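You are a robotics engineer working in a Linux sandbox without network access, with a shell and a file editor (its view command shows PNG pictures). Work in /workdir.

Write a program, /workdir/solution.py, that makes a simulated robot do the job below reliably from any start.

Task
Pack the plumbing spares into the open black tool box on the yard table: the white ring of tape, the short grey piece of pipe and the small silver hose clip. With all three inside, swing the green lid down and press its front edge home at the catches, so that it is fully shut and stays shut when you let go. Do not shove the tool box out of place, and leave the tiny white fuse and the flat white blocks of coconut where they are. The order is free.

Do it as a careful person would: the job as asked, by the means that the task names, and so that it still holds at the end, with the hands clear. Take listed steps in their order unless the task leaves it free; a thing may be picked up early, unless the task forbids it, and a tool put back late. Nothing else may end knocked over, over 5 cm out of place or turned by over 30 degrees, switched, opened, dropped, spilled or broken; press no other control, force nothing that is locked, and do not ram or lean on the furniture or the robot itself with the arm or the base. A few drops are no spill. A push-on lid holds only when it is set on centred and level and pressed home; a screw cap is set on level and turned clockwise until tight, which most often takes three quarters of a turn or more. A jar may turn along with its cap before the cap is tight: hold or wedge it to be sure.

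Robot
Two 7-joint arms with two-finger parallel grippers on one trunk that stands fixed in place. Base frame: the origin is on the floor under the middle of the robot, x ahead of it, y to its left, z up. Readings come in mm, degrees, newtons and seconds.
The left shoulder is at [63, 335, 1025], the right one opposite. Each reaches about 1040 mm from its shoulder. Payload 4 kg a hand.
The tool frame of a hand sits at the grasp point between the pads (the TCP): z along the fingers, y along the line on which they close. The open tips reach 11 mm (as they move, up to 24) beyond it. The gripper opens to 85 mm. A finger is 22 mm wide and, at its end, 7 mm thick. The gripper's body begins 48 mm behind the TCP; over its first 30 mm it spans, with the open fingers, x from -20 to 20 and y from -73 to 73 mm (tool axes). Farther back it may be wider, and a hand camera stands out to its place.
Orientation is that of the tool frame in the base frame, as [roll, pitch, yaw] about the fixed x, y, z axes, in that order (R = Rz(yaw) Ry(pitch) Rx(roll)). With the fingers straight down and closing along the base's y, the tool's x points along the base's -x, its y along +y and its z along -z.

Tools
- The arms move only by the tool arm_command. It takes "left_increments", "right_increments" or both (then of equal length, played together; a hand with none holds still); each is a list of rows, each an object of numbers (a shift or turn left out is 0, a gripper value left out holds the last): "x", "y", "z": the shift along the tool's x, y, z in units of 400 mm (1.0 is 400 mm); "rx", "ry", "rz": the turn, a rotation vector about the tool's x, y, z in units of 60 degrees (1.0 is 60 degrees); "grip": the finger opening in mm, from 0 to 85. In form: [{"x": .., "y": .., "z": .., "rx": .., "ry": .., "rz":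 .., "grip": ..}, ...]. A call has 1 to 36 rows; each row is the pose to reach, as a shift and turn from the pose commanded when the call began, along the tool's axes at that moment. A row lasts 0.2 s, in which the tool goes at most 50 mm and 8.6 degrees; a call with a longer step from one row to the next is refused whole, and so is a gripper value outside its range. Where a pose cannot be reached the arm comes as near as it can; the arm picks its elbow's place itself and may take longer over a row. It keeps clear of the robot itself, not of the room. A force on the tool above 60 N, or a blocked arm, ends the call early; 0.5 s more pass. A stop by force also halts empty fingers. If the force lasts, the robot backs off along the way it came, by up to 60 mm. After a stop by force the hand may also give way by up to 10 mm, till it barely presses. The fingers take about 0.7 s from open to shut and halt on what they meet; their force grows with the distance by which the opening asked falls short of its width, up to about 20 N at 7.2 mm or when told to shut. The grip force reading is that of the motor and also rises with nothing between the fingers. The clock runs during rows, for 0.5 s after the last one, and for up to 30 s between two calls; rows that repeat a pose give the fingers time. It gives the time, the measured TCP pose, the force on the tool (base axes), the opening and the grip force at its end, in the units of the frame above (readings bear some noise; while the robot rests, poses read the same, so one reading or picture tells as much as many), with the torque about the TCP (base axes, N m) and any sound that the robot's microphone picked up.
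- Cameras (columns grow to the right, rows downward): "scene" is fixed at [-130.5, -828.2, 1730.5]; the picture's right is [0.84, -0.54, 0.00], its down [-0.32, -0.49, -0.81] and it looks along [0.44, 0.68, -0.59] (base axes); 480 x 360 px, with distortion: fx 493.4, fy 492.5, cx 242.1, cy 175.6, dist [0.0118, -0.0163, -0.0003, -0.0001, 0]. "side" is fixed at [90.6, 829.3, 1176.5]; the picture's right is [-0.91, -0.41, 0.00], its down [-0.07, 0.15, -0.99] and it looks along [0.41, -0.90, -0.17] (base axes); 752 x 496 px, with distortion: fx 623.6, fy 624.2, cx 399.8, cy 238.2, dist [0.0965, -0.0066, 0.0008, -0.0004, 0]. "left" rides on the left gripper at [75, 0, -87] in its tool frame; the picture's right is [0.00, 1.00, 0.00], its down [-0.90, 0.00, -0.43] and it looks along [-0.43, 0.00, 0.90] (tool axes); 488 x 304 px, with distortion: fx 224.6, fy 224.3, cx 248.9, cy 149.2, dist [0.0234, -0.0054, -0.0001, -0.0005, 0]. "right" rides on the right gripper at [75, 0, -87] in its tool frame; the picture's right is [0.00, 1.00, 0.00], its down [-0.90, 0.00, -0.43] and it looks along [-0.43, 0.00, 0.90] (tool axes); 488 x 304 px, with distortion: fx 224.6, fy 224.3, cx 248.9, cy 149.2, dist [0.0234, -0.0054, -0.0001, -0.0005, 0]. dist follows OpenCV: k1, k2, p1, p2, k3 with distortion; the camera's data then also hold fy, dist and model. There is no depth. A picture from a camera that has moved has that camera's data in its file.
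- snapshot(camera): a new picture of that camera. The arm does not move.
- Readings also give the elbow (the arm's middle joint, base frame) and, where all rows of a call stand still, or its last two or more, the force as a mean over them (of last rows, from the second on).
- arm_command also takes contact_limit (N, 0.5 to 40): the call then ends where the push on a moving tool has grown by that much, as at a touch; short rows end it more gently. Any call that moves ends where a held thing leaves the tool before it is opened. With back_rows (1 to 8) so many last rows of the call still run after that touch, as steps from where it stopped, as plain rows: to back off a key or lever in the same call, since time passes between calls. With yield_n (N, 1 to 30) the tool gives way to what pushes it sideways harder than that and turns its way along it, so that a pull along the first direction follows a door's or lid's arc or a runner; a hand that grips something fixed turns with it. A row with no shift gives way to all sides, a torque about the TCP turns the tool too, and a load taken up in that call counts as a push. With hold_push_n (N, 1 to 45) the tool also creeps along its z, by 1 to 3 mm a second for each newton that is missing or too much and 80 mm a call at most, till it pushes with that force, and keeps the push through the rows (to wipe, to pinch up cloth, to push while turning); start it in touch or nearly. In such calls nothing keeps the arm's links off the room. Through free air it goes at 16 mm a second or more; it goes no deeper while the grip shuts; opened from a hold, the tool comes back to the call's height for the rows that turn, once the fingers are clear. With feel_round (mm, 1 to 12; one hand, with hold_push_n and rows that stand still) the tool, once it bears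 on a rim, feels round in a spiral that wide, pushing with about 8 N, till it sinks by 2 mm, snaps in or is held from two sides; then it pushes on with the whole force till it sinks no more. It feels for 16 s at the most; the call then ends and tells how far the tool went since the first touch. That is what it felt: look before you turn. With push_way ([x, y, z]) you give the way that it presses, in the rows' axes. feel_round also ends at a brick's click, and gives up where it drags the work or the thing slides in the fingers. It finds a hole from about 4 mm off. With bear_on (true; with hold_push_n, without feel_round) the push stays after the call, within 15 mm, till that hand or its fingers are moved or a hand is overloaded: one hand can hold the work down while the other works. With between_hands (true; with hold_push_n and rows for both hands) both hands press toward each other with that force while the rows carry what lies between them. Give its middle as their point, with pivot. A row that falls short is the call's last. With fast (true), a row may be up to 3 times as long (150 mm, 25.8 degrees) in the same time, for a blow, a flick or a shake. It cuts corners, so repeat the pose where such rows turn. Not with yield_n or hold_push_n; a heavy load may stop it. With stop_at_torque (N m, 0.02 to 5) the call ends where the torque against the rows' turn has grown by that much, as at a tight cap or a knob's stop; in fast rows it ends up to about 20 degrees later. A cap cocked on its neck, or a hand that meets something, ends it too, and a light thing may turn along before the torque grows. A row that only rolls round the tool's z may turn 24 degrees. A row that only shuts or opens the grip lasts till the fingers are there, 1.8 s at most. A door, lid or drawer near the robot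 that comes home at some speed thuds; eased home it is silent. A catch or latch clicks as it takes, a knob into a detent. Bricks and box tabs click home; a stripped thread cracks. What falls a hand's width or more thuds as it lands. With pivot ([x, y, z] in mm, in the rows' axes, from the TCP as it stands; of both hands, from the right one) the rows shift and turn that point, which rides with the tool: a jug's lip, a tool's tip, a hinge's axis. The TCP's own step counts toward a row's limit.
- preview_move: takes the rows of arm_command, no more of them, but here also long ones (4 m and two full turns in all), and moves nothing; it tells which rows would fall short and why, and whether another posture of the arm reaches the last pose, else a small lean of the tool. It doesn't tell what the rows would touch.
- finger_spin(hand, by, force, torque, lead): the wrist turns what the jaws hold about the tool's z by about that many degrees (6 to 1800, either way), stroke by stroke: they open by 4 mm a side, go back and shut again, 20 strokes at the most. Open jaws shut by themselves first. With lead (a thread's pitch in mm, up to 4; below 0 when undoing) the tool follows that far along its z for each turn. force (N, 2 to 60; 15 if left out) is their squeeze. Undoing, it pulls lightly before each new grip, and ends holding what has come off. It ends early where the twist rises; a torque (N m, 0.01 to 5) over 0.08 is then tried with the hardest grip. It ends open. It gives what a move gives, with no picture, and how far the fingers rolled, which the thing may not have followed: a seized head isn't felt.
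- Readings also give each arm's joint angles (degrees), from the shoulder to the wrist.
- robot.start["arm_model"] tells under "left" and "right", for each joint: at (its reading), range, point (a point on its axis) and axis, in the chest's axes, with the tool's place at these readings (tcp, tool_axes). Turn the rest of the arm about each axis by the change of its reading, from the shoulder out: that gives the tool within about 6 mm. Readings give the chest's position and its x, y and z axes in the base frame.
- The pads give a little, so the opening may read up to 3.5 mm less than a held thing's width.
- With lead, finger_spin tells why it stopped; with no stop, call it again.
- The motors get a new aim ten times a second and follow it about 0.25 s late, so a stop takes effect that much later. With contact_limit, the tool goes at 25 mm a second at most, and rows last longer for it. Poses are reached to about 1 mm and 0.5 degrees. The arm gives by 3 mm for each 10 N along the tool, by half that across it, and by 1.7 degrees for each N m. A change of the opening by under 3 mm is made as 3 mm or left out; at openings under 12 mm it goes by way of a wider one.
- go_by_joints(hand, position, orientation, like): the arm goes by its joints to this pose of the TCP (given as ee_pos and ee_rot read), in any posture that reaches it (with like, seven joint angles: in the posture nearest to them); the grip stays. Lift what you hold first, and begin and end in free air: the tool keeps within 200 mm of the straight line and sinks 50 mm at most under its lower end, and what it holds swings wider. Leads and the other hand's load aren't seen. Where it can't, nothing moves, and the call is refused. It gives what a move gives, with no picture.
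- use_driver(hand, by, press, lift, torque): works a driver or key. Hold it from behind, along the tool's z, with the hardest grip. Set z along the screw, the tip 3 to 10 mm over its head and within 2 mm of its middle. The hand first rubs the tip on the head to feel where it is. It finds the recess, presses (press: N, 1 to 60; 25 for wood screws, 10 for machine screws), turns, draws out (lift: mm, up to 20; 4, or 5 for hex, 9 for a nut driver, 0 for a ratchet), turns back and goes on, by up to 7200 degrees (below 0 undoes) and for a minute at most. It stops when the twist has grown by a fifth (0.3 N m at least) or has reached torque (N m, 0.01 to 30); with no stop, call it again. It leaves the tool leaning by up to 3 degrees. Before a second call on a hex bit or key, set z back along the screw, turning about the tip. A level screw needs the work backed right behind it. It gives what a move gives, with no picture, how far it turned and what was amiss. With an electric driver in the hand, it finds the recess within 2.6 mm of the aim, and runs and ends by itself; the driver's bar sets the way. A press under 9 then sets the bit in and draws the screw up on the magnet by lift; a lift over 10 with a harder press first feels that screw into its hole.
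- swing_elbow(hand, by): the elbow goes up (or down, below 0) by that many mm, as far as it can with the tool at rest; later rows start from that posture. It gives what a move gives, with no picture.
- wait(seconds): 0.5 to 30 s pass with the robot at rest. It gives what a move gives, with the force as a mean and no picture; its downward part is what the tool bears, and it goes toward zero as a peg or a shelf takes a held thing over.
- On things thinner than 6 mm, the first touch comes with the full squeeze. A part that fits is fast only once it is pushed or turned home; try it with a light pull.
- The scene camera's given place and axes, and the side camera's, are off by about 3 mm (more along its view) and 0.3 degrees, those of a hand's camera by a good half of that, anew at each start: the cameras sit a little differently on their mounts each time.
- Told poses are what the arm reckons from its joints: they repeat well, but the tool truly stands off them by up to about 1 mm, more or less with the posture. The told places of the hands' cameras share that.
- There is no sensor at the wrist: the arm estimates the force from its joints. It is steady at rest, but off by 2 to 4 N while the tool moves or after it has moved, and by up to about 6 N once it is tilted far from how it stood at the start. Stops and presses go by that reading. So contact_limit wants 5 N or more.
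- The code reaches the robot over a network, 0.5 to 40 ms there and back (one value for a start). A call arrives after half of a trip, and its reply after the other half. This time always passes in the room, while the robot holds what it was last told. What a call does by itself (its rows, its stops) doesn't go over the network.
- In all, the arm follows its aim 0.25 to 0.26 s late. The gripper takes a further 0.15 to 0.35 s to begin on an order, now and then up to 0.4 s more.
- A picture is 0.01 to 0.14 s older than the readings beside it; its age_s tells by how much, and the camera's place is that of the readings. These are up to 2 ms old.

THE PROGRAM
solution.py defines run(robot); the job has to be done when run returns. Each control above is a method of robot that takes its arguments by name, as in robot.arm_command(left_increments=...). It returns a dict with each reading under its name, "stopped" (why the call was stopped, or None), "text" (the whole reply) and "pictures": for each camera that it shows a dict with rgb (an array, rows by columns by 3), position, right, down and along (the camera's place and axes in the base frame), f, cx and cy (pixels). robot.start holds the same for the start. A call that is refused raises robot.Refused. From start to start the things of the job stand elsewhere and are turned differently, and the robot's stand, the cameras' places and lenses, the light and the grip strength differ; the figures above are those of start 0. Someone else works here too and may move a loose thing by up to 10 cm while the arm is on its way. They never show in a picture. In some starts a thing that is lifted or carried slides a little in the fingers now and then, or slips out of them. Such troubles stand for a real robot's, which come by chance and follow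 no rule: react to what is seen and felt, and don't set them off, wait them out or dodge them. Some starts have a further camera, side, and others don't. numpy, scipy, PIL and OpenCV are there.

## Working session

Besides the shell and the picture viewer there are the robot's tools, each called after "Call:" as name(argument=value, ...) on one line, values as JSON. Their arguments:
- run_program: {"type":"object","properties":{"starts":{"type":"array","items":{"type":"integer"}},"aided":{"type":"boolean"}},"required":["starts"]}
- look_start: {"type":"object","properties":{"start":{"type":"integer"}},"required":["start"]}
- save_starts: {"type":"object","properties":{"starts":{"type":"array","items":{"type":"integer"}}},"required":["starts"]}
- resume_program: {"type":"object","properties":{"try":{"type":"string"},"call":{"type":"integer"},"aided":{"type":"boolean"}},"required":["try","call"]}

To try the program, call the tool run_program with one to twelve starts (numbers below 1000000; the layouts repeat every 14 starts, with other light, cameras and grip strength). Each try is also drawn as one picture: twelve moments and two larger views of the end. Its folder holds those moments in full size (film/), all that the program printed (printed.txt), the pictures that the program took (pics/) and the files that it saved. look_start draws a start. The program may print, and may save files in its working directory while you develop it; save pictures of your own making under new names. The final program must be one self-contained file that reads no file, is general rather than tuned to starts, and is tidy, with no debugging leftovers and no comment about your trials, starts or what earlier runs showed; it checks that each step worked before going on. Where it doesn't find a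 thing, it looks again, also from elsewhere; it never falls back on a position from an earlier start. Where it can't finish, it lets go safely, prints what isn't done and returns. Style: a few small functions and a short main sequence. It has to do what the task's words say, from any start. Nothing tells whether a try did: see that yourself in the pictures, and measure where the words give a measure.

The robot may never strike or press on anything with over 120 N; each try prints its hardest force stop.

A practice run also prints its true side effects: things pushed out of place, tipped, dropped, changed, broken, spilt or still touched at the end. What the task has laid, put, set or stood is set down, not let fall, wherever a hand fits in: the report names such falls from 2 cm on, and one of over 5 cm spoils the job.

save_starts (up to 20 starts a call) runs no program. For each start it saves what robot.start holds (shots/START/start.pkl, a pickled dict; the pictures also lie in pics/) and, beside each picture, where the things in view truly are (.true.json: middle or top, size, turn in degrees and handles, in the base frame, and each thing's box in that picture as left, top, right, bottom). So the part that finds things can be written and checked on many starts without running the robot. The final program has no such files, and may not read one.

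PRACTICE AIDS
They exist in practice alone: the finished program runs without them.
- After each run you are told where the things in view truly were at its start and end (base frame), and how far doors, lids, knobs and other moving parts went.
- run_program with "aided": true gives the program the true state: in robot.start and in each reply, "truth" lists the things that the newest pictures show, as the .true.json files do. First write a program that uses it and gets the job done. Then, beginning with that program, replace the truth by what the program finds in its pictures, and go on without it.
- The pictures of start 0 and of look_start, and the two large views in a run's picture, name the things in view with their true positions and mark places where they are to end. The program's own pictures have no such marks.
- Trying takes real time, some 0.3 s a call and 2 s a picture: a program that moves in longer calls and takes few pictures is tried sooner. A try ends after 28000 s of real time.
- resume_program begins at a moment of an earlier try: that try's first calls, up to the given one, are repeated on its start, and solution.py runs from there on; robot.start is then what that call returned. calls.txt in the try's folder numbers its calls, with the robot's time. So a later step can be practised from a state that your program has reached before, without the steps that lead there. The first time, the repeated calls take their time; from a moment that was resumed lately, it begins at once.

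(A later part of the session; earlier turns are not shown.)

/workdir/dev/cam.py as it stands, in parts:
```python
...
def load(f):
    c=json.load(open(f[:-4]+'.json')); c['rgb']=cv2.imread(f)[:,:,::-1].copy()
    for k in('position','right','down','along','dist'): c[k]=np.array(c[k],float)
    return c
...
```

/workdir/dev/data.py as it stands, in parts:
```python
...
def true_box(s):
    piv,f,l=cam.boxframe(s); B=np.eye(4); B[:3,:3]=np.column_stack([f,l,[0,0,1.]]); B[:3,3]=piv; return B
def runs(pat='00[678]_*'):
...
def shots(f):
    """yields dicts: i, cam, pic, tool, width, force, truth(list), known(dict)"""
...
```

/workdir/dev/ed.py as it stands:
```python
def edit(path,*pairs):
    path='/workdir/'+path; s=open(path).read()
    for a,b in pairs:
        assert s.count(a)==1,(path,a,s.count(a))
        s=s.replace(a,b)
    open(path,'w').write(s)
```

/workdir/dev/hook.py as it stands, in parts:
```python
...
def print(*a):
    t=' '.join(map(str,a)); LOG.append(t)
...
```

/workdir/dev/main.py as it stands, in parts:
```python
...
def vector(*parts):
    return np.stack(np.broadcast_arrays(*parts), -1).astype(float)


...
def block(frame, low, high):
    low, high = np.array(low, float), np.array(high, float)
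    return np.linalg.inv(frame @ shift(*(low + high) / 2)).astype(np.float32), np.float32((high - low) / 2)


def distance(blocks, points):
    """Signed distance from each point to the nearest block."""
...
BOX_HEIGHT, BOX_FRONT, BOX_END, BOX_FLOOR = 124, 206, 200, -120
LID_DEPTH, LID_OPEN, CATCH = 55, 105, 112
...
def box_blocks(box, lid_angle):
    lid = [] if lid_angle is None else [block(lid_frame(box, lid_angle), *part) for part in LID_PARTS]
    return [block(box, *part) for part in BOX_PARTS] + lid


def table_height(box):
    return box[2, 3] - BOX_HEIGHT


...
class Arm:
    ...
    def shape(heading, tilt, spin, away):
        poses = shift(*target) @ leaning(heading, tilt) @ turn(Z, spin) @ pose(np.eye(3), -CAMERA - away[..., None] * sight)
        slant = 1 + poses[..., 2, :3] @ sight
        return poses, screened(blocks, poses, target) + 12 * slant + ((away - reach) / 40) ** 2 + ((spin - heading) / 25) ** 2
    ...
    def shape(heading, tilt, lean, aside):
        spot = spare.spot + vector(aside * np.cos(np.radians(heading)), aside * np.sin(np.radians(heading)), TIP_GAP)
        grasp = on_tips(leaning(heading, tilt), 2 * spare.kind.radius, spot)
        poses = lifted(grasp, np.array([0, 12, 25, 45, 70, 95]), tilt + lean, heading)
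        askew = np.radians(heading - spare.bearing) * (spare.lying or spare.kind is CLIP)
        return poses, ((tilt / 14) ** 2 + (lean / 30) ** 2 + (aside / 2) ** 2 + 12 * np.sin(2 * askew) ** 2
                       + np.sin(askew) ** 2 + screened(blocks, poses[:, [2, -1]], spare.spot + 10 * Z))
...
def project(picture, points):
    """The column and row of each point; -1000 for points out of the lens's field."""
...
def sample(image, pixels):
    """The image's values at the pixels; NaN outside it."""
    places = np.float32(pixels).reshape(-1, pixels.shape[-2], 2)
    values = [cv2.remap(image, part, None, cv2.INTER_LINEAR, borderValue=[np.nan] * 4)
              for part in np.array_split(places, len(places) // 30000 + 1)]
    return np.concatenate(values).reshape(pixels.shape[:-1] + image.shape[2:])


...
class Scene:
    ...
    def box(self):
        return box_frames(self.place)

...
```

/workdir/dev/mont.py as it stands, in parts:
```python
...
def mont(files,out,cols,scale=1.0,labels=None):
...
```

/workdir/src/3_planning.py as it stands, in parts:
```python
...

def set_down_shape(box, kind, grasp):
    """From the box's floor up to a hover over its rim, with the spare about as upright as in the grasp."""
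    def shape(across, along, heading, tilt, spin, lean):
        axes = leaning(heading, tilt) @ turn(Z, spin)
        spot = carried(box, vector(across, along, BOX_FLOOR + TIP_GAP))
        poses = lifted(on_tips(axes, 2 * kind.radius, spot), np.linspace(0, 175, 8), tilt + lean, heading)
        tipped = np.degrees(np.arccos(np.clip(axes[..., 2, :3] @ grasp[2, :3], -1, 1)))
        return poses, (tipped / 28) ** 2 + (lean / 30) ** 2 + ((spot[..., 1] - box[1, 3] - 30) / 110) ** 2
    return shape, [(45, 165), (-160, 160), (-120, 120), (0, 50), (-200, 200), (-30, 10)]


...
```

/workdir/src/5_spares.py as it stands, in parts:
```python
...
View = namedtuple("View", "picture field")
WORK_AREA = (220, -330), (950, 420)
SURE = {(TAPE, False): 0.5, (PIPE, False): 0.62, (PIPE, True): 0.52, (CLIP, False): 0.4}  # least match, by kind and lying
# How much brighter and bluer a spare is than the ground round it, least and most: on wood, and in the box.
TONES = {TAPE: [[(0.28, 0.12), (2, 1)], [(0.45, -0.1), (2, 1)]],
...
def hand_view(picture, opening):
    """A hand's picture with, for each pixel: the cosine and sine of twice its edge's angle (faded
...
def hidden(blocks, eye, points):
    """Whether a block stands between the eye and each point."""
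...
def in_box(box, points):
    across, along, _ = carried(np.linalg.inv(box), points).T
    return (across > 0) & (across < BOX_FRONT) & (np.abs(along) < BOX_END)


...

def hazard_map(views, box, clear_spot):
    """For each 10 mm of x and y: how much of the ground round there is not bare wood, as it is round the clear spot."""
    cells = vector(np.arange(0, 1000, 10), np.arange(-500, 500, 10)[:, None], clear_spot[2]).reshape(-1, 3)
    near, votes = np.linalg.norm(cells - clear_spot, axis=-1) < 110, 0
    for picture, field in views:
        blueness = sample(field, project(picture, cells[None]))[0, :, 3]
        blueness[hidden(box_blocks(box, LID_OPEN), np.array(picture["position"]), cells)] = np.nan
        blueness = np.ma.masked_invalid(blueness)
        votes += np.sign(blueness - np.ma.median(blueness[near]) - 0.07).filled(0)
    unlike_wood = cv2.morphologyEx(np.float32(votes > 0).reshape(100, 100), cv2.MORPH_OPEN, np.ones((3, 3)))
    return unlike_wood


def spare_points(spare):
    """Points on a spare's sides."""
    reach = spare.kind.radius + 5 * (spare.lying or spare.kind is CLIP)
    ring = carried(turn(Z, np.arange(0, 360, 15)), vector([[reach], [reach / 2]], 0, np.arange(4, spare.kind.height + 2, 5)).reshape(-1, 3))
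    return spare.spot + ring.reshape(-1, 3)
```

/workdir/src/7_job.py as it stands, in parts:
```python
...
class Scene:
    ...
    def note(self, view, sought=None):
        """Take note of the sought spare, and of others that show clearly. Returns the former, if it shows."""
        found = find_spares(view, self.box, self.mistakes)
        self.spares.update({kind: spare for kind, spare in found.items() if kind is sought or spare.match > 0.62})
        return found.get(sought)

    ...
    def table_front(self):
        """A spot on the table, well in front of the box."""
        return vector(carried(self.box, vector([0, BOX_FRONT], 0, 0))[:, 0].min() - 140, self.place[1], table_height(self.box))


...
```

```bash
cd /workdir; cat src/6_driver.py src/7_job.py; cat dev/hook.py; cat dev/build.sh
```

```text
# ---------------------------------------------------------------- moving

class Driver:
    """Moves the right arm and keeps its newest readings."""

    def __init__(self, robot):
        self.robot, self.reply, self.sounds, self.opening = robot, robot.start, "", 85
        self.arm = Arm(robot.start, "right")

    def call(self, name, **arguments):
        self.reply = getattr(self.robot, name)(**arguments)
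        self.sounds += str(self.reply.get("heard", ""))
        return self.reply["stopped"]

    def picture(self, camera="right"):
        return self.robot.snapshot(camera=camera)["pictures"][camera]

    @property
    def tool(self):
        axes = Rotation.from_euler("xyz", self.reply["right_ee_rot"], degrees=True).as_matrix()
        return pose(axes, self.reply["right_ee_pos"])

    @property
    def joints(self):
        return np.array(self.reply["right_joint angles"], float)

    @property
    def width(self):
        return self.reply["right_gripper_width"]

    @property
    def holding(self):
        return self.opening == 0 and self.width > 8

    def view(self):
        return hand_view(self.picture(), self.width)

    def grip(self, opening):
        if opening != self.opening:
            self.opening = opening
            self.call("arm_command", right_increments=[{"grip": float(opening)}])

    def glide(self, poses, stride=25, **options):
        """Move in straight lines through the poses. Returns why it stopped early, if it did."""
        rows, last = [], self.tool
        for goal in poses:
            twist = Rotation.from_matrix(last[:3, :3].T @ goal[:3, :3]).as_rotvec()
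            count = int(max(np.linalg.norm((goal - last)[:3, 3]) / stride, np.degrees(np.linalg.norm(twist)) / 6)) + 1
            for share in np.arange(1, count + 1) / count:
                axes = last[:3, :3] @ Rotation.from_rotvec(twist * share).as_matrix()
                rows.append(pose(axes, (last + (goal - last) * share)[:3, 3]))
            last = goal
        for first in range(0, len(rows), 36):
            steps = np.linalg.inv(self.tool) @ rows[first:first + 36]
            values = np.c_[steps[:, :3, 3] / 400, Rotation.from_matrix(steps[:, :3, :3]).as_rotvec(degrees=True) / 60]
            increments = [dict(zip(("x", "y", "z", "rx", "ry", "rz"), row)) for row in values.tolist()]
            stopped = self.call("arm_command", right_increments=increments, **options)
            if stopped:
                return stopped
        return None

    def rise_along(self, poses):
        """Back out through those of the poses that are higher than the tool."""
        for _ in range(3):
            self.glide(poses[poses[:, 2, 3] > self.tool[2, 3] + 3])

    def go_to_posture(self, joints):
        tool = self.arm.forward(joints)[0]
        angles = Rotation.from_matrix(tool[:3, :3]).as_euler("xyz", degrees=True)
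        try:
            return self.call("go_by_joints", hand="right", position=tool[:3, 3].tolist(),
                             orientation=angles.tolist(), like=joints.tolist())
        except self.robot.Refused:
            return self.glide(self.arm.forward(np.linspace(self.joints, joints, 7)[1:])[0], stride=40)

    def travel(self, goal, blocks, hand, risk=lambda places: 0):
        """Go to a posture by a planned way round the blocks."""
        for node in plan_transit(self.arm, self.joints, goal, blocks, hand, risk):
            start = self.joints
            count = int(np.abs(node - start).max() / 45) + 1
            for share in np.arange(1, count + 1) / count:
                stopped = self.go_to_posture(start + (node - start) * share)
                if stopped:
                    raise Trouble(f"the arm was stopped on its way: {stopped}")

    def park_left_arm(self):
        self.call("go_by_joints", hand="left", position=[330, 480, 1230], orientation=[180, 0, 180],
                  like=self.reply["left_joint angles"])



# ---------------------------------------------------------------- the job

class Scene:
    """What is known of the box and the spares."""

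    def __init__(self, place, pictures):
        self.place, self.pictures, self.height_known, self.lid = place, pictures, False, LID_OPEN
        self.spares, self.mistakes = {}, []

    @property
    def box(self):
        return box_frames(self.place)

    @property
    def blocks(self):
        return room_blocks(self.box) + box_blocks(self.box, self.lid)

    def refit(self, *pictures):
        self.pictures += pictures
        self.place = fit_box(self.pictures[-6:], self.place[None], (4, 2), self.height_known)[0]

    def note(self, view, sought=None):
        """Take note of the sought spare, and of others that show clearly. Returns the former, if it shows."""
        found = find_spares(view, self.box, self.mistakes)
        self.spares.update({kind: spare for kind, spare in found.items() if kind is sought or spare.match > 0.62})
        return found.get(sought)

    def clutter(self, but):
        return np.concatenate([np.zeros((0, 3))] + [spare_points(spare) for spare in self.spares.values() if spare.kind is not but])

    def expect(self, kind, place):
        """Take a spare to be under the place, till it is seen."""
        self.spares[kind] = Spare(kind, resting(self.box, place[None])[0], 0, False, 0)

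    def table_front(self):
        """A spot on the table, well in front of the box."""
        return vector(carried(self.box, vector([0, BOX_FRONT], 0, 0))[:, 0].min() - 140, self.place[1], table_height(self.box))


def look_at(driver, scene, target, reach):
    stroke = plan_stroke(driver.arm, driver.joints, *look_shape(target, reach, scene.blocks), scene.blocks, hand_spheres(85))
    driver.travel(stroke.joints[0], scene.blocks, hand_spheres(driver.width))
    driver.grip(85)
    return driver.view()


def find_box(driver):
    """Find the box from where the hands are, or else from further to the side; then measure it from near by."""
    pictures = driver.robot.start["pictures"]
    for aside in (90, -180, None):
        place, match = search_box(list(pictures.values()))
        if match > 1.2:
            break
        if aside is None:
            raise Trouble("the open tool box was not found")
        driver.glide([shift(0, aside, 20) @ driver.tool])
        pictures = {camera: driver.picture(camera) for camera in ("scene", "right")}
    scene = Scene(place, [pictures[camera] for camera in ("left", "right") if camera in pictures])
    scene.refit(look_at(driver, scene, resting(scene.box, place[None])[0], 430).picture)
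    view = look_at(driver, scene, scene.table_front(), 330)
    scene.refit(view.picture)
    scene.note(view)
    return scene


def search(driver, scene, kind):
    """Look for a spare where it should be, then ever farther round. Returns it and the view that shows it."""
    first = scene.spares[kind].spot if kind in scene.spares else scene.table_front()
    targets = resting(scene.box, np.mgrid[340:830:120, -110:380:120].reshape(2, -1).T)
    for reach in (290, 230):
        for target in [first, *targets[np.argsort(np.linalg.norm(targets - first, axis=-1))]]:
            try:
                view = look_at(driver, scene, target, reach)
            except Trouble:
                continue
            spare = scene.note(view, kind)
            if spare:
                return spare, view
        scene.mistakes.clear()
    raise Trouble(f"the {kind.name} was not found")


def plan_grasp(driver, scene, spare, view):
    """A grasp of the spare and the opening for it, with less room beside the fingers if need be."""
    clutter = np.r_[scene.clutter(but=spare.kind), white_points(view, spare.spot)]
    for room in (18, 10):
        opening = 2 * spare.kind.radius + room + 6 * (spare.kind is CLIP)
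        hand = hand_spheres(opening)
        try:
            shape = shunning(*grasp_shape(spare, box_blocks(scene.box, LID_OPEN)), hand, clutter)
            return plan_stroke(driver.arm, driver.joints, *shape, scene.blocks, hand), opening
        except Trouble:
            continue
    raise Trouble(f"the {spare.kind.name} lies where the fingers cannot get at it")


def hover_over(driver, scene, spare, view):
    """Bring the open fingers over the spare. Returns the spare as seen from there, and the poses down to it."""
    for _ in range(3):
        stroke, opening = plan_grasp(driver, scene, spare, view)
        driver.grip(opening)
        driver.travel(stroke.joints[-1], scene.blocks, hand_spheres(opening))
        planned, view = spare, driver.view()
        spare = scene.note(view, planned.kind) or seen_again(view, scene.box, planned)
        if not spare:
            scene.mistakes += [planned] if planned.match < 0.7 else []
            break
        turned = abs(np.sin(np.radians(spare.bearing - planned.bearing)))
        if np.linalg.norm(spare.spot - planned.spot) < 7 and turned < 0.3:
            return spare, shift(*spare.spot - planned.spot) @ stroke.poses
    raise Trouble(f"the {planned.kind.name} is not where it seemed to be")


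def pick_up(driver, scene, spare, view):
    """Go down to the spare, feel for the ground beside it, grip it and lift it. Returns the pose of the grasp."""
    spare, poses = hover_over(driver, scene, spare, view)
    kind = spare.kind
    try:
        bumped = driver.glide(poses[:1:-1], stride=10, contact_limit=10)
        seen = seen_again(driver.view(), scene.box, spare)
        if bumped or not seen or np.linalg.norm(seen.spot - spare.spot) > 6:
            raise Trouble(f"the {kind.name} is no longer under the fingers")
        poses = shift(*seen.spot - spare.spot) @ poses
        touched = driver.glide([poses[1], poses[0], shift(0, 0, -24) @ poses[0]], stride=2, contact_limit=6)
        shorter = (tip_reach(2 * kind.radius) - tip_reach(driver.opening)) * -poses[0, 2, 2]
        higher = driver.tool[2, 3] - (poses[0, 2, 3] - TIP_GAP - shorter)
        if not touched or higher > 7.5:
            raise Trouble(f"the fingers did not reach the ground beside the {kind.name}")
        poses = shift(0, 0, higher) @ poses
        driver.glide(poses[:1])
        driver.grip(0)
        if not -6 < driver.width - 2 * kind.radius < 13:
            driver.grip(2 * kind.radius + 18)
            raise Trouble(f"the fingers missed the {kind.name}")
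        if not scene.height_known:
            scene.place[2], scene.height_known = scene.place[2] + higher, True
    finally:
        driver.rise_along(poses)
    return poses[0]


def put_in_box(driver, scene, kind, grasp):
    """Carry the held spare, low and over the table, into the box, and let go once it bears on the floor."""
    box, opening = scene.box, 2 * kind.radius + 18
    hand = hand_spheres(opening)
    laden = np.r_[hand, [(0, 0, 12, kind.radius + 6, 15)]]
    shape = shunning(*set_down_shape(box, kind, grasp), laden + (0, 0, 0, 8, 0), scene.clutter(but=kind))
    stroke = plan_stroke(driver.arm, driver.joints, *shape, scene.blocks, hand)

    def risk(places):
        return (np.maximum(box[1, 3] - places[..., 1], 0) / 50 + (places[..., 2] - table_height(box)) / 300).mean(-1)

    if driver.holding:
        driver.travel(stroke.joints[-1], scene.blocks, laden, risk)
    try:
        if not driver.holding or driver.glide(stroke.poses[-2:0:-1]):
            raise Trouble(f"the {kind.name} did not get down into the box")
        driver.glide([stroke.poses[0], shift(0, 0, -20) @ stroke.poses[0]], stride=2.5, contact_limit=6)
        driver.glide([shift(0, 0, 1) @ driver.tool])
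        driver.grip(opening)
        scene.expect(kind, driver.tool[:3, 3])
    finally:
        if in_box(box, driver.tool[None, :3, 3])[0]:
            driver.rise_along(stroke.poses)


def pack(driver, scene, kind):
    """Put a spare into the box and see that it is there. One that slips is found and picked up again."""
    set_down, grasp = False, None
    for _ in range(12):
        if not driver.holding:
            spare, view = search(driver, scene, kind)
            if set_down and in_box(scene.box, spare.spot[None])[0]:
                scene.pictures.append(view.picture)
                return
        try:
            if not driver.holding:
                set_down, grasp = False, pick_up(driver, scene, spare, view)
            put_in_box(driver, scene, kind, grasp)
            set_down = True
        except Trouble as trouble:
            print(f"Trying again: {trouble}.")
            driver.call("wait", seconds=2)
            if driver.opening == 0 and not driver.holding:
                scene.expect(kind, driver.tool[:3, 3])
    if driver.holding or not in_box(scene.box, search(driver, scene, kind)[0].spot[None])[0]:
        raise Trouble(f"the {kind.name} could not be brought into the box")
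    print(f"Note: the {kind.name} is in the box, but it may have fallen there.")


def swing_lid(driver, scene):
    """Take the lid's end between the open fingers and lower it; see then whether it is down."""
    scene.refit()
    planned, hand = scene.box, hand_spheres(FORK)
    blocks = room_blocks(planned) + box_blocks(planned, None)
    stroke = plan_stroke(driver.arm, driver.joints, *swing_shape(planned), blocks, hand, entry=0)
    driver.grip(FORK)
    driver.travel(stroke.joints[0], scene.blocks, hand)
    scene.refit(driver.picture())
    poses = scene.box @ np.linalg.inv(planned) @ stroke.poses
    if driver.glide(poses[:4], stride=8, contact_limit=8):
        driver.glide(poses[:1])
        return
    driver.glide(poses[4:-2], stride=12)
    driver.glide(poses[-2:], stride=4)
    views = [(picture, shades(picture, 1.5)) for picture in (driver.picture("scene"), driver.picture())]
    if "click" in driver.sounds or box_match(views, scene.box[None], 3, 2) > box_match(views, scene.box[None], 3, LID_OPEN):
        scene.lid = 2


def press_catch(driver, scene, along, force):
    """Press the lid's front edge down over a catch. Returns whether it ended as low as a shut lid."""
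    hand = hand_spheres(0)
    blocks = room_blocks(scene.box) + box_blocks(scene.box, 0)
    stroke = plan_stroke(driver.arm, driver.joints, *press_shape(scene.box, along), blocks, hand)
    driver.travel(stroke.joints[-1], scene.blocks, hand)
    driver.glide(stroke.poses[-2:0:-1])
    touched = driver.glide([shift(0, 0, -20 - force) @ stroke.poses[0]], stride=2.5, contact_limit=force)
    low = driver.tool[2, 3] < stroke.poses[0, 2, 3]
    driver.rise_along(stroke.poses)
    return touched and low


def shut_lid(driver, scene):
    driver.sounds = ""
    for _ in range(3):
        if scene.lid == LID_OPEN:
            swing_lid(driver, scene)
    if scene.lid == LID_OPEN:
        raise Trouble("the lid did not come down")
    driver.grip(0)
    right = -np.sign(scene.box[1, 1]) * CATCH
    for force in (14, 26, 38):
        pressed = [press_catch(driver, scene, along, force) for along in (right, -right)]
        if all(pressed) and "click" in driver.sounds:
            return
    raise Trouble("the catches did not take")


def let_go(driver):
    """Lower whatever is held till it bears on something, and open the fingers."""
    if driver.holding:
        above = driver.tool
        driver.glide([shift(0, 0, -400) @ above], stride=10, contact_limit=7)
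        driver.grip(min(driver.width + 12, 85))
        driver.glide([above])


def run(robot):
    driver = Driver(robot)
    to_do = [f"packing the {kind.name}" for kind in SPARES] + ["shutting the lid"]
    try:
        driver.park_left_arm()
        scene = find_box(driver)
        for kind in SPARES:
            try:
                pack(driver, scene, kind)
                to_do.remove(f"packing the {kind.name}")
            except Trouble as trouble:
                let_go(driver)
                print(f"Going on, though {trouble}.")
        if len(to_do) > 1:
            raise Trouble("not all spares are in the box")
        shut_lid(driver, scene)
        driver.glide([shift(-40, 0, 60) @ driver.tool])
        print("Done: all three spares are in the box, and its lid is latched.")
    except (Trouble, robot.Refused) as trouble:
        let_go(driver)
        print(f"Gave up, as {trouble}. Not done: {', '.join(to_do)}.")

# ---- dev hook
import sys,time; sys.path.insert(0,'/workdir/dev')
from rec import Rec
np.set_printoptions(precision=1,suppress=True,linewidth=200)
NAME={TAPE:'tape roll',PIPE:'pipe socket',CLIP:'hose clip'}
R=None
_print=print; LOG=[]
def print(*a):
    t=' '.join(map(str,a)); LOG.append(t)
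    if t.startswith(('Trying','Gave','Done','cpu','Note','Going','DROP')): _print(t)
import rec; rec.print=print
def tbox():
    if 'tool box lid' not in R.truth or 'tool box' not in R.truth: return None
    L=R.truth['tool box lid']; ax=unit(np.array(L['axis'])); yaw=np.radians(R.truth['tool box']['yaw']); ax=unit(ax-np.array([np.cos(yaw),np.sin(yaw),0]))
    f=np.cross(Z,ax); return pose(np.column_stack([f,np.cross(Z,f),Z]),L['pivot'])
def boxerr(b):
    t=tbox()
    if t is None: return b[:3,3]
    d=np.linalg.inv(t)@b; return np.r_[d[:3,3],np.degrees(np.arctan2(d[1,0],d[0,0]))]
def wrap(owner,name,after):
    f=owner[name] if isinstance(owner,dict) else getattr(owner,name)
    def g(*a,**k):
        t=time.process_time(); r=f(*a,**k); after(r,time.process_time()-t,*a,**k); return r
    if isinstance(owner,dict): owner[name]=g
    else: setattr(owner,name,g)
def sp(s):
    t=R.truth.get(NAME[s.kind]); e=''
    if t:
        c=np.array(t['centre'])
        if s.kind is CLIP: a=np.radians(t['yaw']); c[:2]-=3.3*np.array([np.cos(a),np.sin(a)])
        e=' e%.0f'%np.linalg.norm((c-s.spot)[:2])
    return '%s%s %.2f (%.0f,%.0f)%s'%(s.kind.name[0],'L'*int(s.lying),s.match,*s.spot[:2],e)
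G=globals()
wrap(G,'search_box',lambda r,t,*a:print('search_box %.2f'%r[1],boxerr(box_frames(r[0]))))
wrap(Scene,'refit',lambda r,t,s,*a:print('[%d] refit'%R.n,boxerr(s.box)))
wrap(G,'find_spares',lambda r,t,*a:print('[%d]   see'%R.n,' | '.join(sp(s) for s in r.values())))
wrap(G,'fit_spare',lambda r,t,v,b,k,l,s:len(s)==49 and print('[%d]   low'%R.n,sp(r)))
wrap(G,'plan_stroke',lambda r,t,*a,**k:(r.cost>5 or t>15) and print('    plan cost %.1f %.0fs n%d'%(r.cost,t,len(r.poses))))
wrap(G,'pick_up',lambda r,t,d,s,*a:print('[%d] picked w'%R.n,d.width,'z %.1f'%table_height(s.box),'tilt %.0f'%np.degrees(np.arccos(-r[2,2]))))
wrap(G,'box_match',lambda r,t,v,b,s,*a:a and print('  lid match',a,'%.2f'%r[0],R.truth.get('tool box lid',{}).get('now')))
wrap(G,'press_catch',lambda r,t,d,s,a,f:print('[%d] pressed'%R.n,f,bool(r),d.sounds))
INJECT=int(open('/workdir/dev/inject').read()); IR=None; left={}; fuse=[None]; cur=[None]
_call=Driver.call
def call(self,name,**a):
    r=_call(self,name,**a)
    if fuse[0] is not None and self.holding and name!='wait' and not r:
        fuse[0]-=1
        if fuse[0]<0 and self.tool[2,3]>790:
            fuse[0]=None; left[cur[0]]-=1
            _call(self,'arm_command',right_increments=[{'grip':min(85.,self.width+25)}]); _call(self,'arm_command',right_increments=[{'grip':0.}])
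            print('DROP',cur[0].name,self.tool[:3,3]); return 'the held thing left the tool'
    return r
Driver.call=call
def armed(r,t,d,s,spare,v):
    cur[0]=spare.kind; fuse[0]=int(IR.integers(0,6)) if left.setdefault(spare.kind,INJECT)>0 else None
wrap(G,'pick_up',armed)
_run=run
def run(robot):
    global R,IR
    IR=np.random.default_rng(int(robot.start['right_ee_pos'][2]*10+robot.start['pictures']['scene']['f']*100))
    R=Rec(robot,verbose=False); t=time.process_time()
    try: _run(R)
    finally: R.save(); print('cpu %.0f s, robot %.0f s'%(time.process_time()-t,[r for n,k,r in R.log if 'time' in r][-1]['time'])); open('dev.txt','w').write('\n'.join(LOG)+'\n')
#!/bin/bash
cd /workdir; cat src/*.py > dev/main.py
if [ "$1" = dev ]; then cat dev/main.py dev/hook.py > solution.py; fi
if [ "$1" = final ]; then cp dev/main.py solution.py; fi
```

```bash
cd /workdir/dev; cat t_haz.py; cat data.py; cat ed.py; ls ../runs; ls ../shots | head -40; ls view
```

```text
from t_sp import *
ims=[];lab=[]
for f in runs('01[2345]*')[:24]:
    S=[x for x in shots(f) if x['cam'] in('left','right')]; box=true_box(S[0]['s']%14)
    V=[hand_view(x['pic'],85) for x in S[:4]]; near=carried(box,vector([0,206],0,0))[:,0].min()
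    m=hazard_map(V,box,vector(near-140,carried(box,vector([106],0,0))[0,1],720))
    im=cv2.cvtColor(np.uint8(200-m*150),cv2.COLOR_GRAY2BGR); im=cv2.resize(im,None,fx=2,fy=2,interpolation=cv2.INTER_NEAREST)
    cv2.polylines(im,[np.int32((carried(box,vector([0,206,206,0],[-200,-200,200,200],0))[:,:2]+(0,500))/5)],True,(0,0,255))
    ims.append(im); lab.append(f.split('start')[1])
mont(ims,'/workdir/view/a.png',8,0.9,lab)
import sys,pickle,glob,os; sys.path.insert(0,'/workdir/dev')
import numpy as np
from scipy.spatial.transform import Rotation
import cam
def true_box(s):
    piv,f,l=cam.boxframe(s); B=np.eye(4); B[:3,:3]=np.column_stack([f,l,[0,0,1.]]); B[:3,3]=piv; return B
def runs(pat='00[678]_*'):
    return sorted(f for f in glob.glob('/workdir/runs/'+pat) if os.path.exists(f+'/log.pkl') and os.path.basename(f)>'006')
def shots(f):
    """yields dicts: i, cam, pic, tool, width, force, truth(list), known(dict)"""
    L=pickle.load(open(f+'/log.pkl','rb')); last=None; known={}; s=int(f.split('start')[1])
    for i,(n,k,r) in enumerate(L):
        if 'right_ee_pos' in r: last=r
        for t in r.get('truth') or []: known[t['name']]=t
        for c,p in (r.get('pictures') or {}).items():
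            T=np.eye(4); T[:3,:3]=Rotation.from_euler('xyz',last['right_ee_rot'],degrees=True).as_matrix(); T[:3,3]=last['right_ee_pos']
            yield dict(i=i,s=s,cam=c,pic=p,tool=T,width=last['right_gripper_width'],force=last['right_grip_force'],truth=r.get('truth') or [],known=dict(known),run=os.path.basename(f))
def edit(path,*pairs):
    path='/workdir/'+path; s=open(path).read()
    for a,b in pairs:
        assert s.count(a)==1,(path,a,s.count(a))
        s=s.replace(a,b)
    open(path,'w').write(s)
002_start0
003_start0
004_start0
004_start12
005_start12
006_start1
006_start12
006_start4
006_start8
007_start2
007_start3
007_start5
007_start6
007_start7
007_start8
008_start10
008_start11
008_start13
008_start14
008_start15
008_start16
008_start18
008_start22
008_start26
008_start9
010_start30
010_start31
010_start34
010_start37
010_start38
010_start39
011_start0
011_start1
011_start4
012_start1
012_start2
012_start3
012_start5
012_start6
012_start7
012_start8
013_start10
013_start11
013_start13
013_start16
013_start26
013_start38
013_start39
013_start9
014_start204
014_start208
015_start40
015_start41
015_start42
015_start43
0
1
10
100
101
102
103
104
105
106
107
108
109
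11
110
111
112
113
114
115
116
117
118
119
12
13
14
15
16
17
18
19
2
3
4
5
6
7
8
9ls: cannot access 'view': No such file or directory
```

View /workdir/start0/pics/000_scene.png

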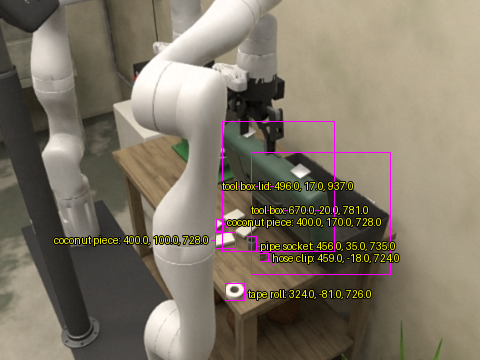

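```bash
cd /workdir/dev; cat t_sp.py | head -30; bash build.sh none; OMP_NUM_THREADS=1 python t_haz.py; python - <<'E'
import json,glob
for s in range(14):
    d={}
    for f in glob.glob(f'/workdir/shots/{s}/**/*.true.json',recursive=True):
        j=json.load(open(f))
        for t in (j if isinstance(j,list) else j.get('things',j)):
            d.setdefault(t['name'],set()).add(tuple(round(v) for v in t.get('centre',t.get('top'))[:2]))
    print(s,{k:sorted(v) for k,v in d.items() if 'lid' not in k})
E
```

```text
import sys,time; sys.path.insert(0,'/workdir/dev')
from main import *
from data import *
from mont import mont
np.set_printoptions(precision=2,suppress=True,linewidth=200)
KIND={'tape roll':TAPE,'pipe socket':PIPE,'hose clip':CLIP}
def cases(pat='00[78]_*'):
    for f in runs(pat):
        for x in shots(f):
            if x['cam']!='right' or x['force']>10 or not x['truth']: continue
            yield x
def ring_centre(t):
    c=np.array(t['centre'],float); lying=45<t['tilt']<135; k=KIND[t['name']]
    if k is CLIP and not lying: a=np.radians(t['yaw']); c[:2]-=3.3*np.array([np.cos(a),np.sin(a)])
    c[2]=724 if c[2]-(k.radius if lying else k.height/2)>721.9 else 720
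    return c,lying
if __name__=='__main__':
    R=[]
    x=next(cases()); print(camera_tool(x['pic'])-x['tool'])
    for x in cases():
        p=x['pic']; F=edge_field(p,x['width'],0.8)
        for t in x['truth']:
            if t['name'] not in KIND: continue
            k=KIND[t['name']]; c,ly=ring_centre(t); uv=project(p,c[None])[0]
            if not(15<uv[0]<473 and 15<uv[1]<160): continue
            g=np.arange(-6,6.1,0.75); S=(c+vector(g[:,None],g,0)).reshape(-1,3)
            best=max(((m.max(),S[m.argmax()]-c) for b in (np.arange(0,180,10.) if ly else [0.]) for m in [spare_match(p,F,k,ly,S,np.full(len(S),b))]),key=lambda a:a[0])
            R.append((list(KIND).index(t['name']),np.linalg.norm(c-p['position']),c[2]>722,ly,best[0],*best[1][:2],x['s'],x['i']))
    R=np.array(R)
    for k in range(3):
0 {'tape roll': [(324, -81)], 'tool box': [(670, 20)], 'pipe socket': [(456, 35)], 'hose clip': [(459, -18)], 'coconut piece': [(400, 100), (400, 170)]}
1 {'tape roll': [(461, -158)], 'tool box': [(688, 30)], 'pipe socket': [(553, -78)], 'hose clip': [(389, -46)], 'coconut piece': [(418, 80), (418, 150)]}
2 {'tape roll': [(352, -26)], 'tool box': [(658, 102)], 'pipe socket': [(487, -21)], 'hose clip': [(477, 83)]}
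3 {'tape roll': [(504, -54)], 'tool box': [(746, 71)], 'pipe socket': [(448, 34)], 'hose clip': [(560, 72)]}
4 {'tape roll': [(351, 28)], 'tool box': [(679, 131)], 'pipe socket': [(448, 96)], 'hose clip': [(463, 5)], 'coconut piece': [(358, 180), (358, 250), (438, 180), (438, 250)]}
5 {'tape roll': [(299, -130)], 'tool box': [(647, 17)], 'pipe socket': [(427, -67)], 'hose clip': [(426, 3)], 'grating roller': [(555, 450)], 'coconut piece': [(392, 130), (392, 200)]}
6 {'tape roll': [(387, 59)], 'tool box': [(645, 132)], 'pipe socket': [(363, 141)], 'hose clip': [(455, 90)], 'grating roller': [(605, 500)], 'coconut piece': [(400, 210), (400, 280), (480, 210)]}
7 {'tape roll': [(337, 88)], 'tool box': [(689, 130)], 'pipe socket': [(515, 137)], 'hose clip': [(477, -96)], 'coconut piece': [(400, 202), (400, 272)]}
8 {'tape roll': [(408, -61)], 'tool box': [(794, 5)], 'pipe socket': [(594, -130)], 'hose clip': [(412, -164)]}
9 {'tape roll': [(338, -59)], 'tool box': [(757, 178)], 'pipe socket': [(333, 21)], 'hose clip': [(335, 99)]}
10 {'tape roll': [(559, 46)], 'tool box': [(720, 202)], 'pipe socket': [(499, 13)], 'hose clip': [(495, -39)], 'coconut piece': [(450, 252)]}
11 {'tape roll': [(438, -82)], 'tool box': [(637, 64)], 'pipe socket': [(374, -36)], 'hose clip': [(383, 16)], 'grating roller': [(605, 450)], 'coconut piece': [(339, 200), (419, 200)]}
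12 {'tape roll': [(357, 164)], 'tool box': [(684, 143)], 'pipe socket': [(476, -3)], 'hose clip': [(468, 130)], 'grating roller': [(605, 500)], 'coconut piece': [(400, 238), (400, 308)]}
13 {'tape roll': [(409, -66)], 'tool box': [(670, 193)], 'pipe socket': [(505, 137)], 'hose clip': [(454, 143)]}
```

View /workdir/view/a.png

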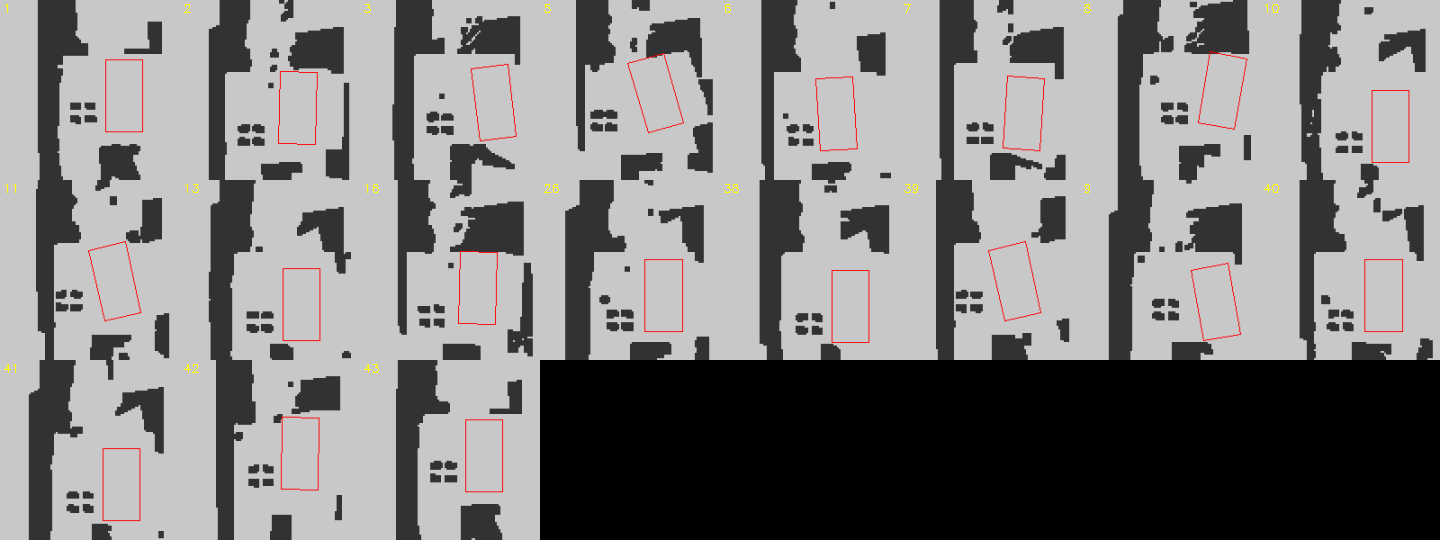

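```bash
cd /workdir/dev; cat > t_ortho.py <<'E'
from t_sp import *
ims=[];lab=[]
for f in [runs('01[2345]*')[i] for i in (0,4,7,8,12,17)]:
    S=[x for x in shots(f) if x['cam'] in('left','right')]; box=true_box(S[0]['s']%14)
    cells=vector(np.arange(0,1000,4),np.arange(-500,500,4)[:,None],720)
    for x in S[:4]:
        im=np.nan_to_num(sample(np.float32(x['pic']['rgb']),project(x['pic'],cells)))
        ims.append(np.uint8(im)[...,::-1].copy()); lab.append(f.split('start')[1]+x['cam'])
mont(ims,'/workdir/view/a.png',8,0.75,lab)
E
python t_ortho.py; cat mont.py
```

```text
import sys,cv2,numpy as np
def mont(files,out,cols,scale=1.0,labels=None):
    ims=[]
    for i,f in enumerate(files):
        im=cv2.imread(f) if isinstance(f,str) else f
        if im is None: continue
        im=cv2.resize(im,None,fx=scale,fy=scale,interpolation=cv2.INTER_CUBIC if scale>1 else cv2.INTER_AREA)
        l=labels[i] if labels else (f[-28:] if isinstance(f,str) else str(i))
        cv2.putText(im,l,(3,12),0,0.4,(0,255,255),1)
        ims.append(im)
    h=max(i.shape[0] for i in ims);w=max(i.shape[1] for i in ims)
    rows=(len(ims)+cols-1)//cols
    M=np.zeros((rows*h,cols*w,3),np.uint8)
    for k,im in enumerate(ims):
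        M[(k//cols)*h:(k//cols)*h+im.shape[0],(k%cols)*w:(k%cols)*w+im.shape[1]]=im
    cv2.imwrite(out,M)
if __name__=='__main__':
    mont(sys.argv[4:],sys.argv[1],int(sys.argv[2]),float(sys.argv[3]))
```

View /workdir/view/a.png

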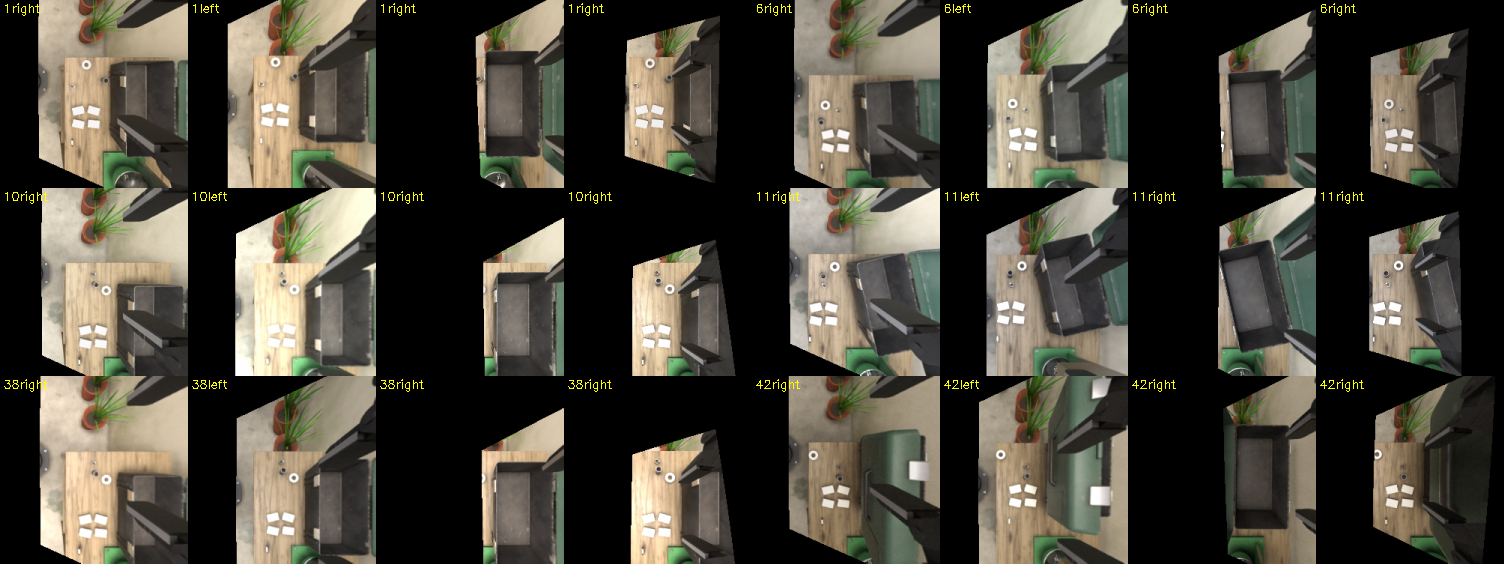

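```bash
cd /workdir/dev; python - <<'E'
from ed import edit
import re
s=open('/workdir/src/5_spares.py').read()
a=s.index('def hazard_map'); b=s.index('def spare_points')
new='''def hazard_map(pictures, box, clear_spot):
    """Over GROUND: where a fallen spare would not land on bare wood, like that round the clear spot, or in the box."""
    cells = GROUND.reshape(-1, 3) + table_height(box) * Z
    near, votes = np.linalg.norm(cells - clear_spot, axis=-1) < 110, 0
    for picture in pictures:
        colour = np.log(sample(cv2.blur(np.float32(picture["rgb"]), (3, 3)), project(picture, cells[None]))[0] + 5)
        colour[hidden(box_blocks(box, LID_OPEN), np.array(picture["position"]), cells) | (colour.max(-1) < 4)] = np.nan
        hue = np.ma.masked_invalid(np.diff(colour))
        votes += np.sign(1 - (((hue - np.ma.median(hue[near], 0)) / (0.06, 0.09)) ** 2).sum(-1)).filled(0)
    by_box = distance([block(box, (0, -BOX_END, -200), (BOX_FRONT, BOX_END, 0))], cells) < 60
    safe = np.float32((votes > 0) | (votes == 0) & by_box | in_box(box, cells)).reshape(GROUND.shape[:2])
    return 1 - cv2.morphologyEx(safe, cv2.MORPH_OPEN, np.ones((3, 3)))


'''
s=s[:a]+new+s[b:]
s=s.replace("WORK_AREA = (220, -330), (950, 420)\n","WORK_AREA = (220, -330), (950, 420)\nGROUND = vector(np.arange(0, 1000, 10), np.arange(-500, 500, 10)[:, None], 0)\n")
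open('/workdir/src/5_spares.py','w').write(s)
edit('dev/t_haz.py',("V=[hand_view(x['pic'],85) for x in S[:4]]","V=[x['pic'] for x in S[:4]]"))
E
bash build.sh none; OMP_NUM_THREADS=1 python t_haz.py
```

```text
(no output)
```

View /workdir/view/a.png

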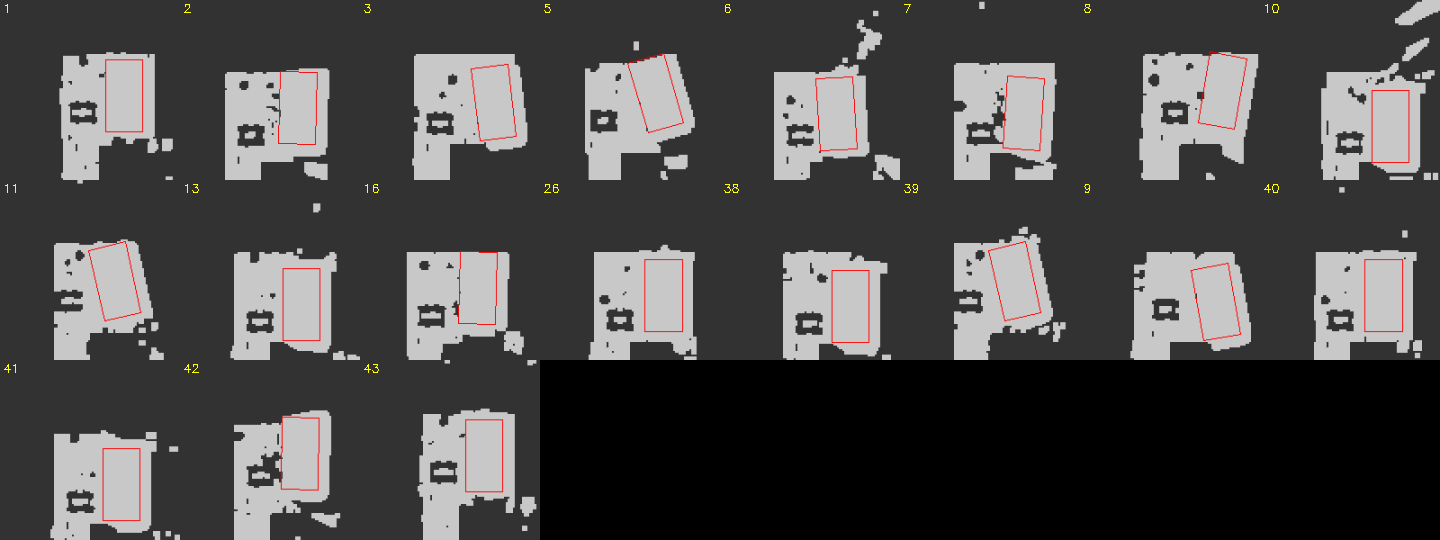

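```bash
cd /workdir/dev; python - <<'E'
from ed import edit
edit('src/5_spares.py',
('''def hazard_map(pictures, box, clear_spot):
    """Over GROUND: where a fallen spare would not land on bare wood, like that round the clear spot, or in the box."""
    cells = GROUND.reshape(-1, 3) + table_height(box) * Z
''','''def fall_risk(pictures, box, clear_spot):
    """A cost for ways along which a spare that slips might land neither in the box nor on bare wood.

    Bare wood is what has the colour of the ground round the clear spot."""
    cells = vector(np.arange(0, 1000, 10), np.arange(-500, 500, 10)[:, None], clear_spot[2]).reshape(-1, 3)
'''),
('''.reshape(GROUND.shape[:2])
    return 1 - cv2.morphologyEx(safe, cv2.MORPH_OPEN, np.ones((3, 3)))
''','''.reshape(100, 100)
    hazard = cv2.GaussianBlur(1 - cv2.morphologyEx(safe, cv2.MORPH_OPEN, np.ones((3, 3))), (0, 0), 5)

    def risk(places):
        below = np.nan_to_num(sample(hazard, (places - cells[0])[..., 1:, :2] / 10), nan=1)
        fall = places[..., 1:, 2] - clear_spot[2]
        return (np.linalg.norm(np.diff(places, axis=-2), axis=-1) * (below + 0.03) * (0.5 + fall / 200)).sum(-1) / 40
    return risk
'''),
("GROUND = vector(np.arange(0, 1000, 10), np.arange(-500, 500, 10)[:, None], 0)\n",""))
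edit('src/3_planning.py',
("def set_down_shape(box, kind, grasp):","def set_down_shape(box, kind, grasp, risk):"),
('''        return poses, (tipped / 28) ** 2 + (lean / 30) ** 2 + ((spot[..., 1] - box[1, 3] - 30) / 110) ** 2
''','''        way = np.linspace(grasp[:3, 3] + 100 * Z, poses[:, -1, :3, 3], 12, axis=1)
        return poses, (tipped / 28) ** 2 + (lean / 30) ** 2 + (along / 200) ** 2 + risk(way)[:, None]
'''))
edit('src/7_job.py',
("        self.spares, self.mistakes = {}, []\n","        self.spares, self.mistakes, self.risk = {}, [], None\n"),
("    scene.note(view)\n    return scene","    scene.note(view)\n    scene.risk = fall_risk(scene.pictures, scene.box, scene.table_front())\n    return scene"),
("set_down_shape(box, kind, grasp), laden","set_down_shape(box, kind, grasp, scene.risk), laden"),
('''
    def risk(places):
        return (np.maximum(box[1, 3] - places[..., 1], 0) / 50 + (places[..., 2] - table_height(box)) / 300).mean(-1)

''',''),
("scene.blocks, laden, risk)","scene.blocks, laden, scene.risk)"))
E
bash build.sh none; ls; cat rec.py
```

```text
__pycache__
aided1.py
aided2.py
build.sh
cal_box.py
cam.py
crops.py
data.py
drop1.py
ed.py
held.py
hook.py
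inject
kin0.py
lib0.py
main.py
main_old.py
mont.py
ov.py
ov2.py
plat.py
rec.py
room.py
summ.py
t_bear.py
t_box.py
t_box2.py
t_box3.py
t_crop.py
t_feat.py
t_feat2.py
t_feat3.py
t_feat4.py
t_feat5.py
t_haz.py
t_ly.py
t_one.py
t_ortho.py
t_plan.py
t_see.py
t_see2.py
t_sp.py
t_sp2.py
wall.py
import pickle, numpy as np, time
class Rec:
    """logging proxy round the robot"""
    def __init__(s,robot,verbose=True):
        s._r=robot; s.start=robot.start; s.Refused=robot.Refused; s.log=[('start',{},robot.start)]; s.truth={}; s.coco={}; s.verbose=verbose; s._note(robot.start); s.n=0
    def _note(s,rep):
        for t in rep.get('truth',[]) or []:
            if t['name']=='coconut piece': s.coco[tuple(np.round(np.array(t['centre'])/20))]=t
            else: s.truth[t['name']]=t
    def __getattr__(s,name):
        def f(**kw):
            try: rep=getattr(s._r,name)(**kw)
            except s.Refused as e:
                print('   REFUSED',name,e,{k:np.round(v).tolist() for k,v in kw.items() if k in('position','orientation','like')}); raise
            s.n+=1; s._note(rep); s.log.append((name,kw,rep))
            if 'right_ee_pos' in rep:
                ex={k:v for k,v in rep.items() if not k.startswith(('left_','right_','chest','right joints','left joints','stopped in')) and k not in('text','time','truth','pictures') and v}
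                if 'changed by as much' in str(ex.get('stopped')): ex.pop('stopped')
                dev=''
                if name=='go_by_joints' and kw['hand']=='right':
                    d=np.abs(np.array(rep['right_joint angles'])-kw['like']).max()
                    if d>8: dev='JOINT DEV %.0f'%d
                if s.verbose or ex or dev: print('  [%d] %.0fs'%(s.n,rep['time']),name[:5],rep['right_ee_pos'],'F',rep['right_ft_force'],'w',rep['right_gripper_width'],dev,str(ex)[:200] if ex else '')
            return rep
        return f
    def save(s): pickle.dump(s.log,open('log.pkl','wb'))
```

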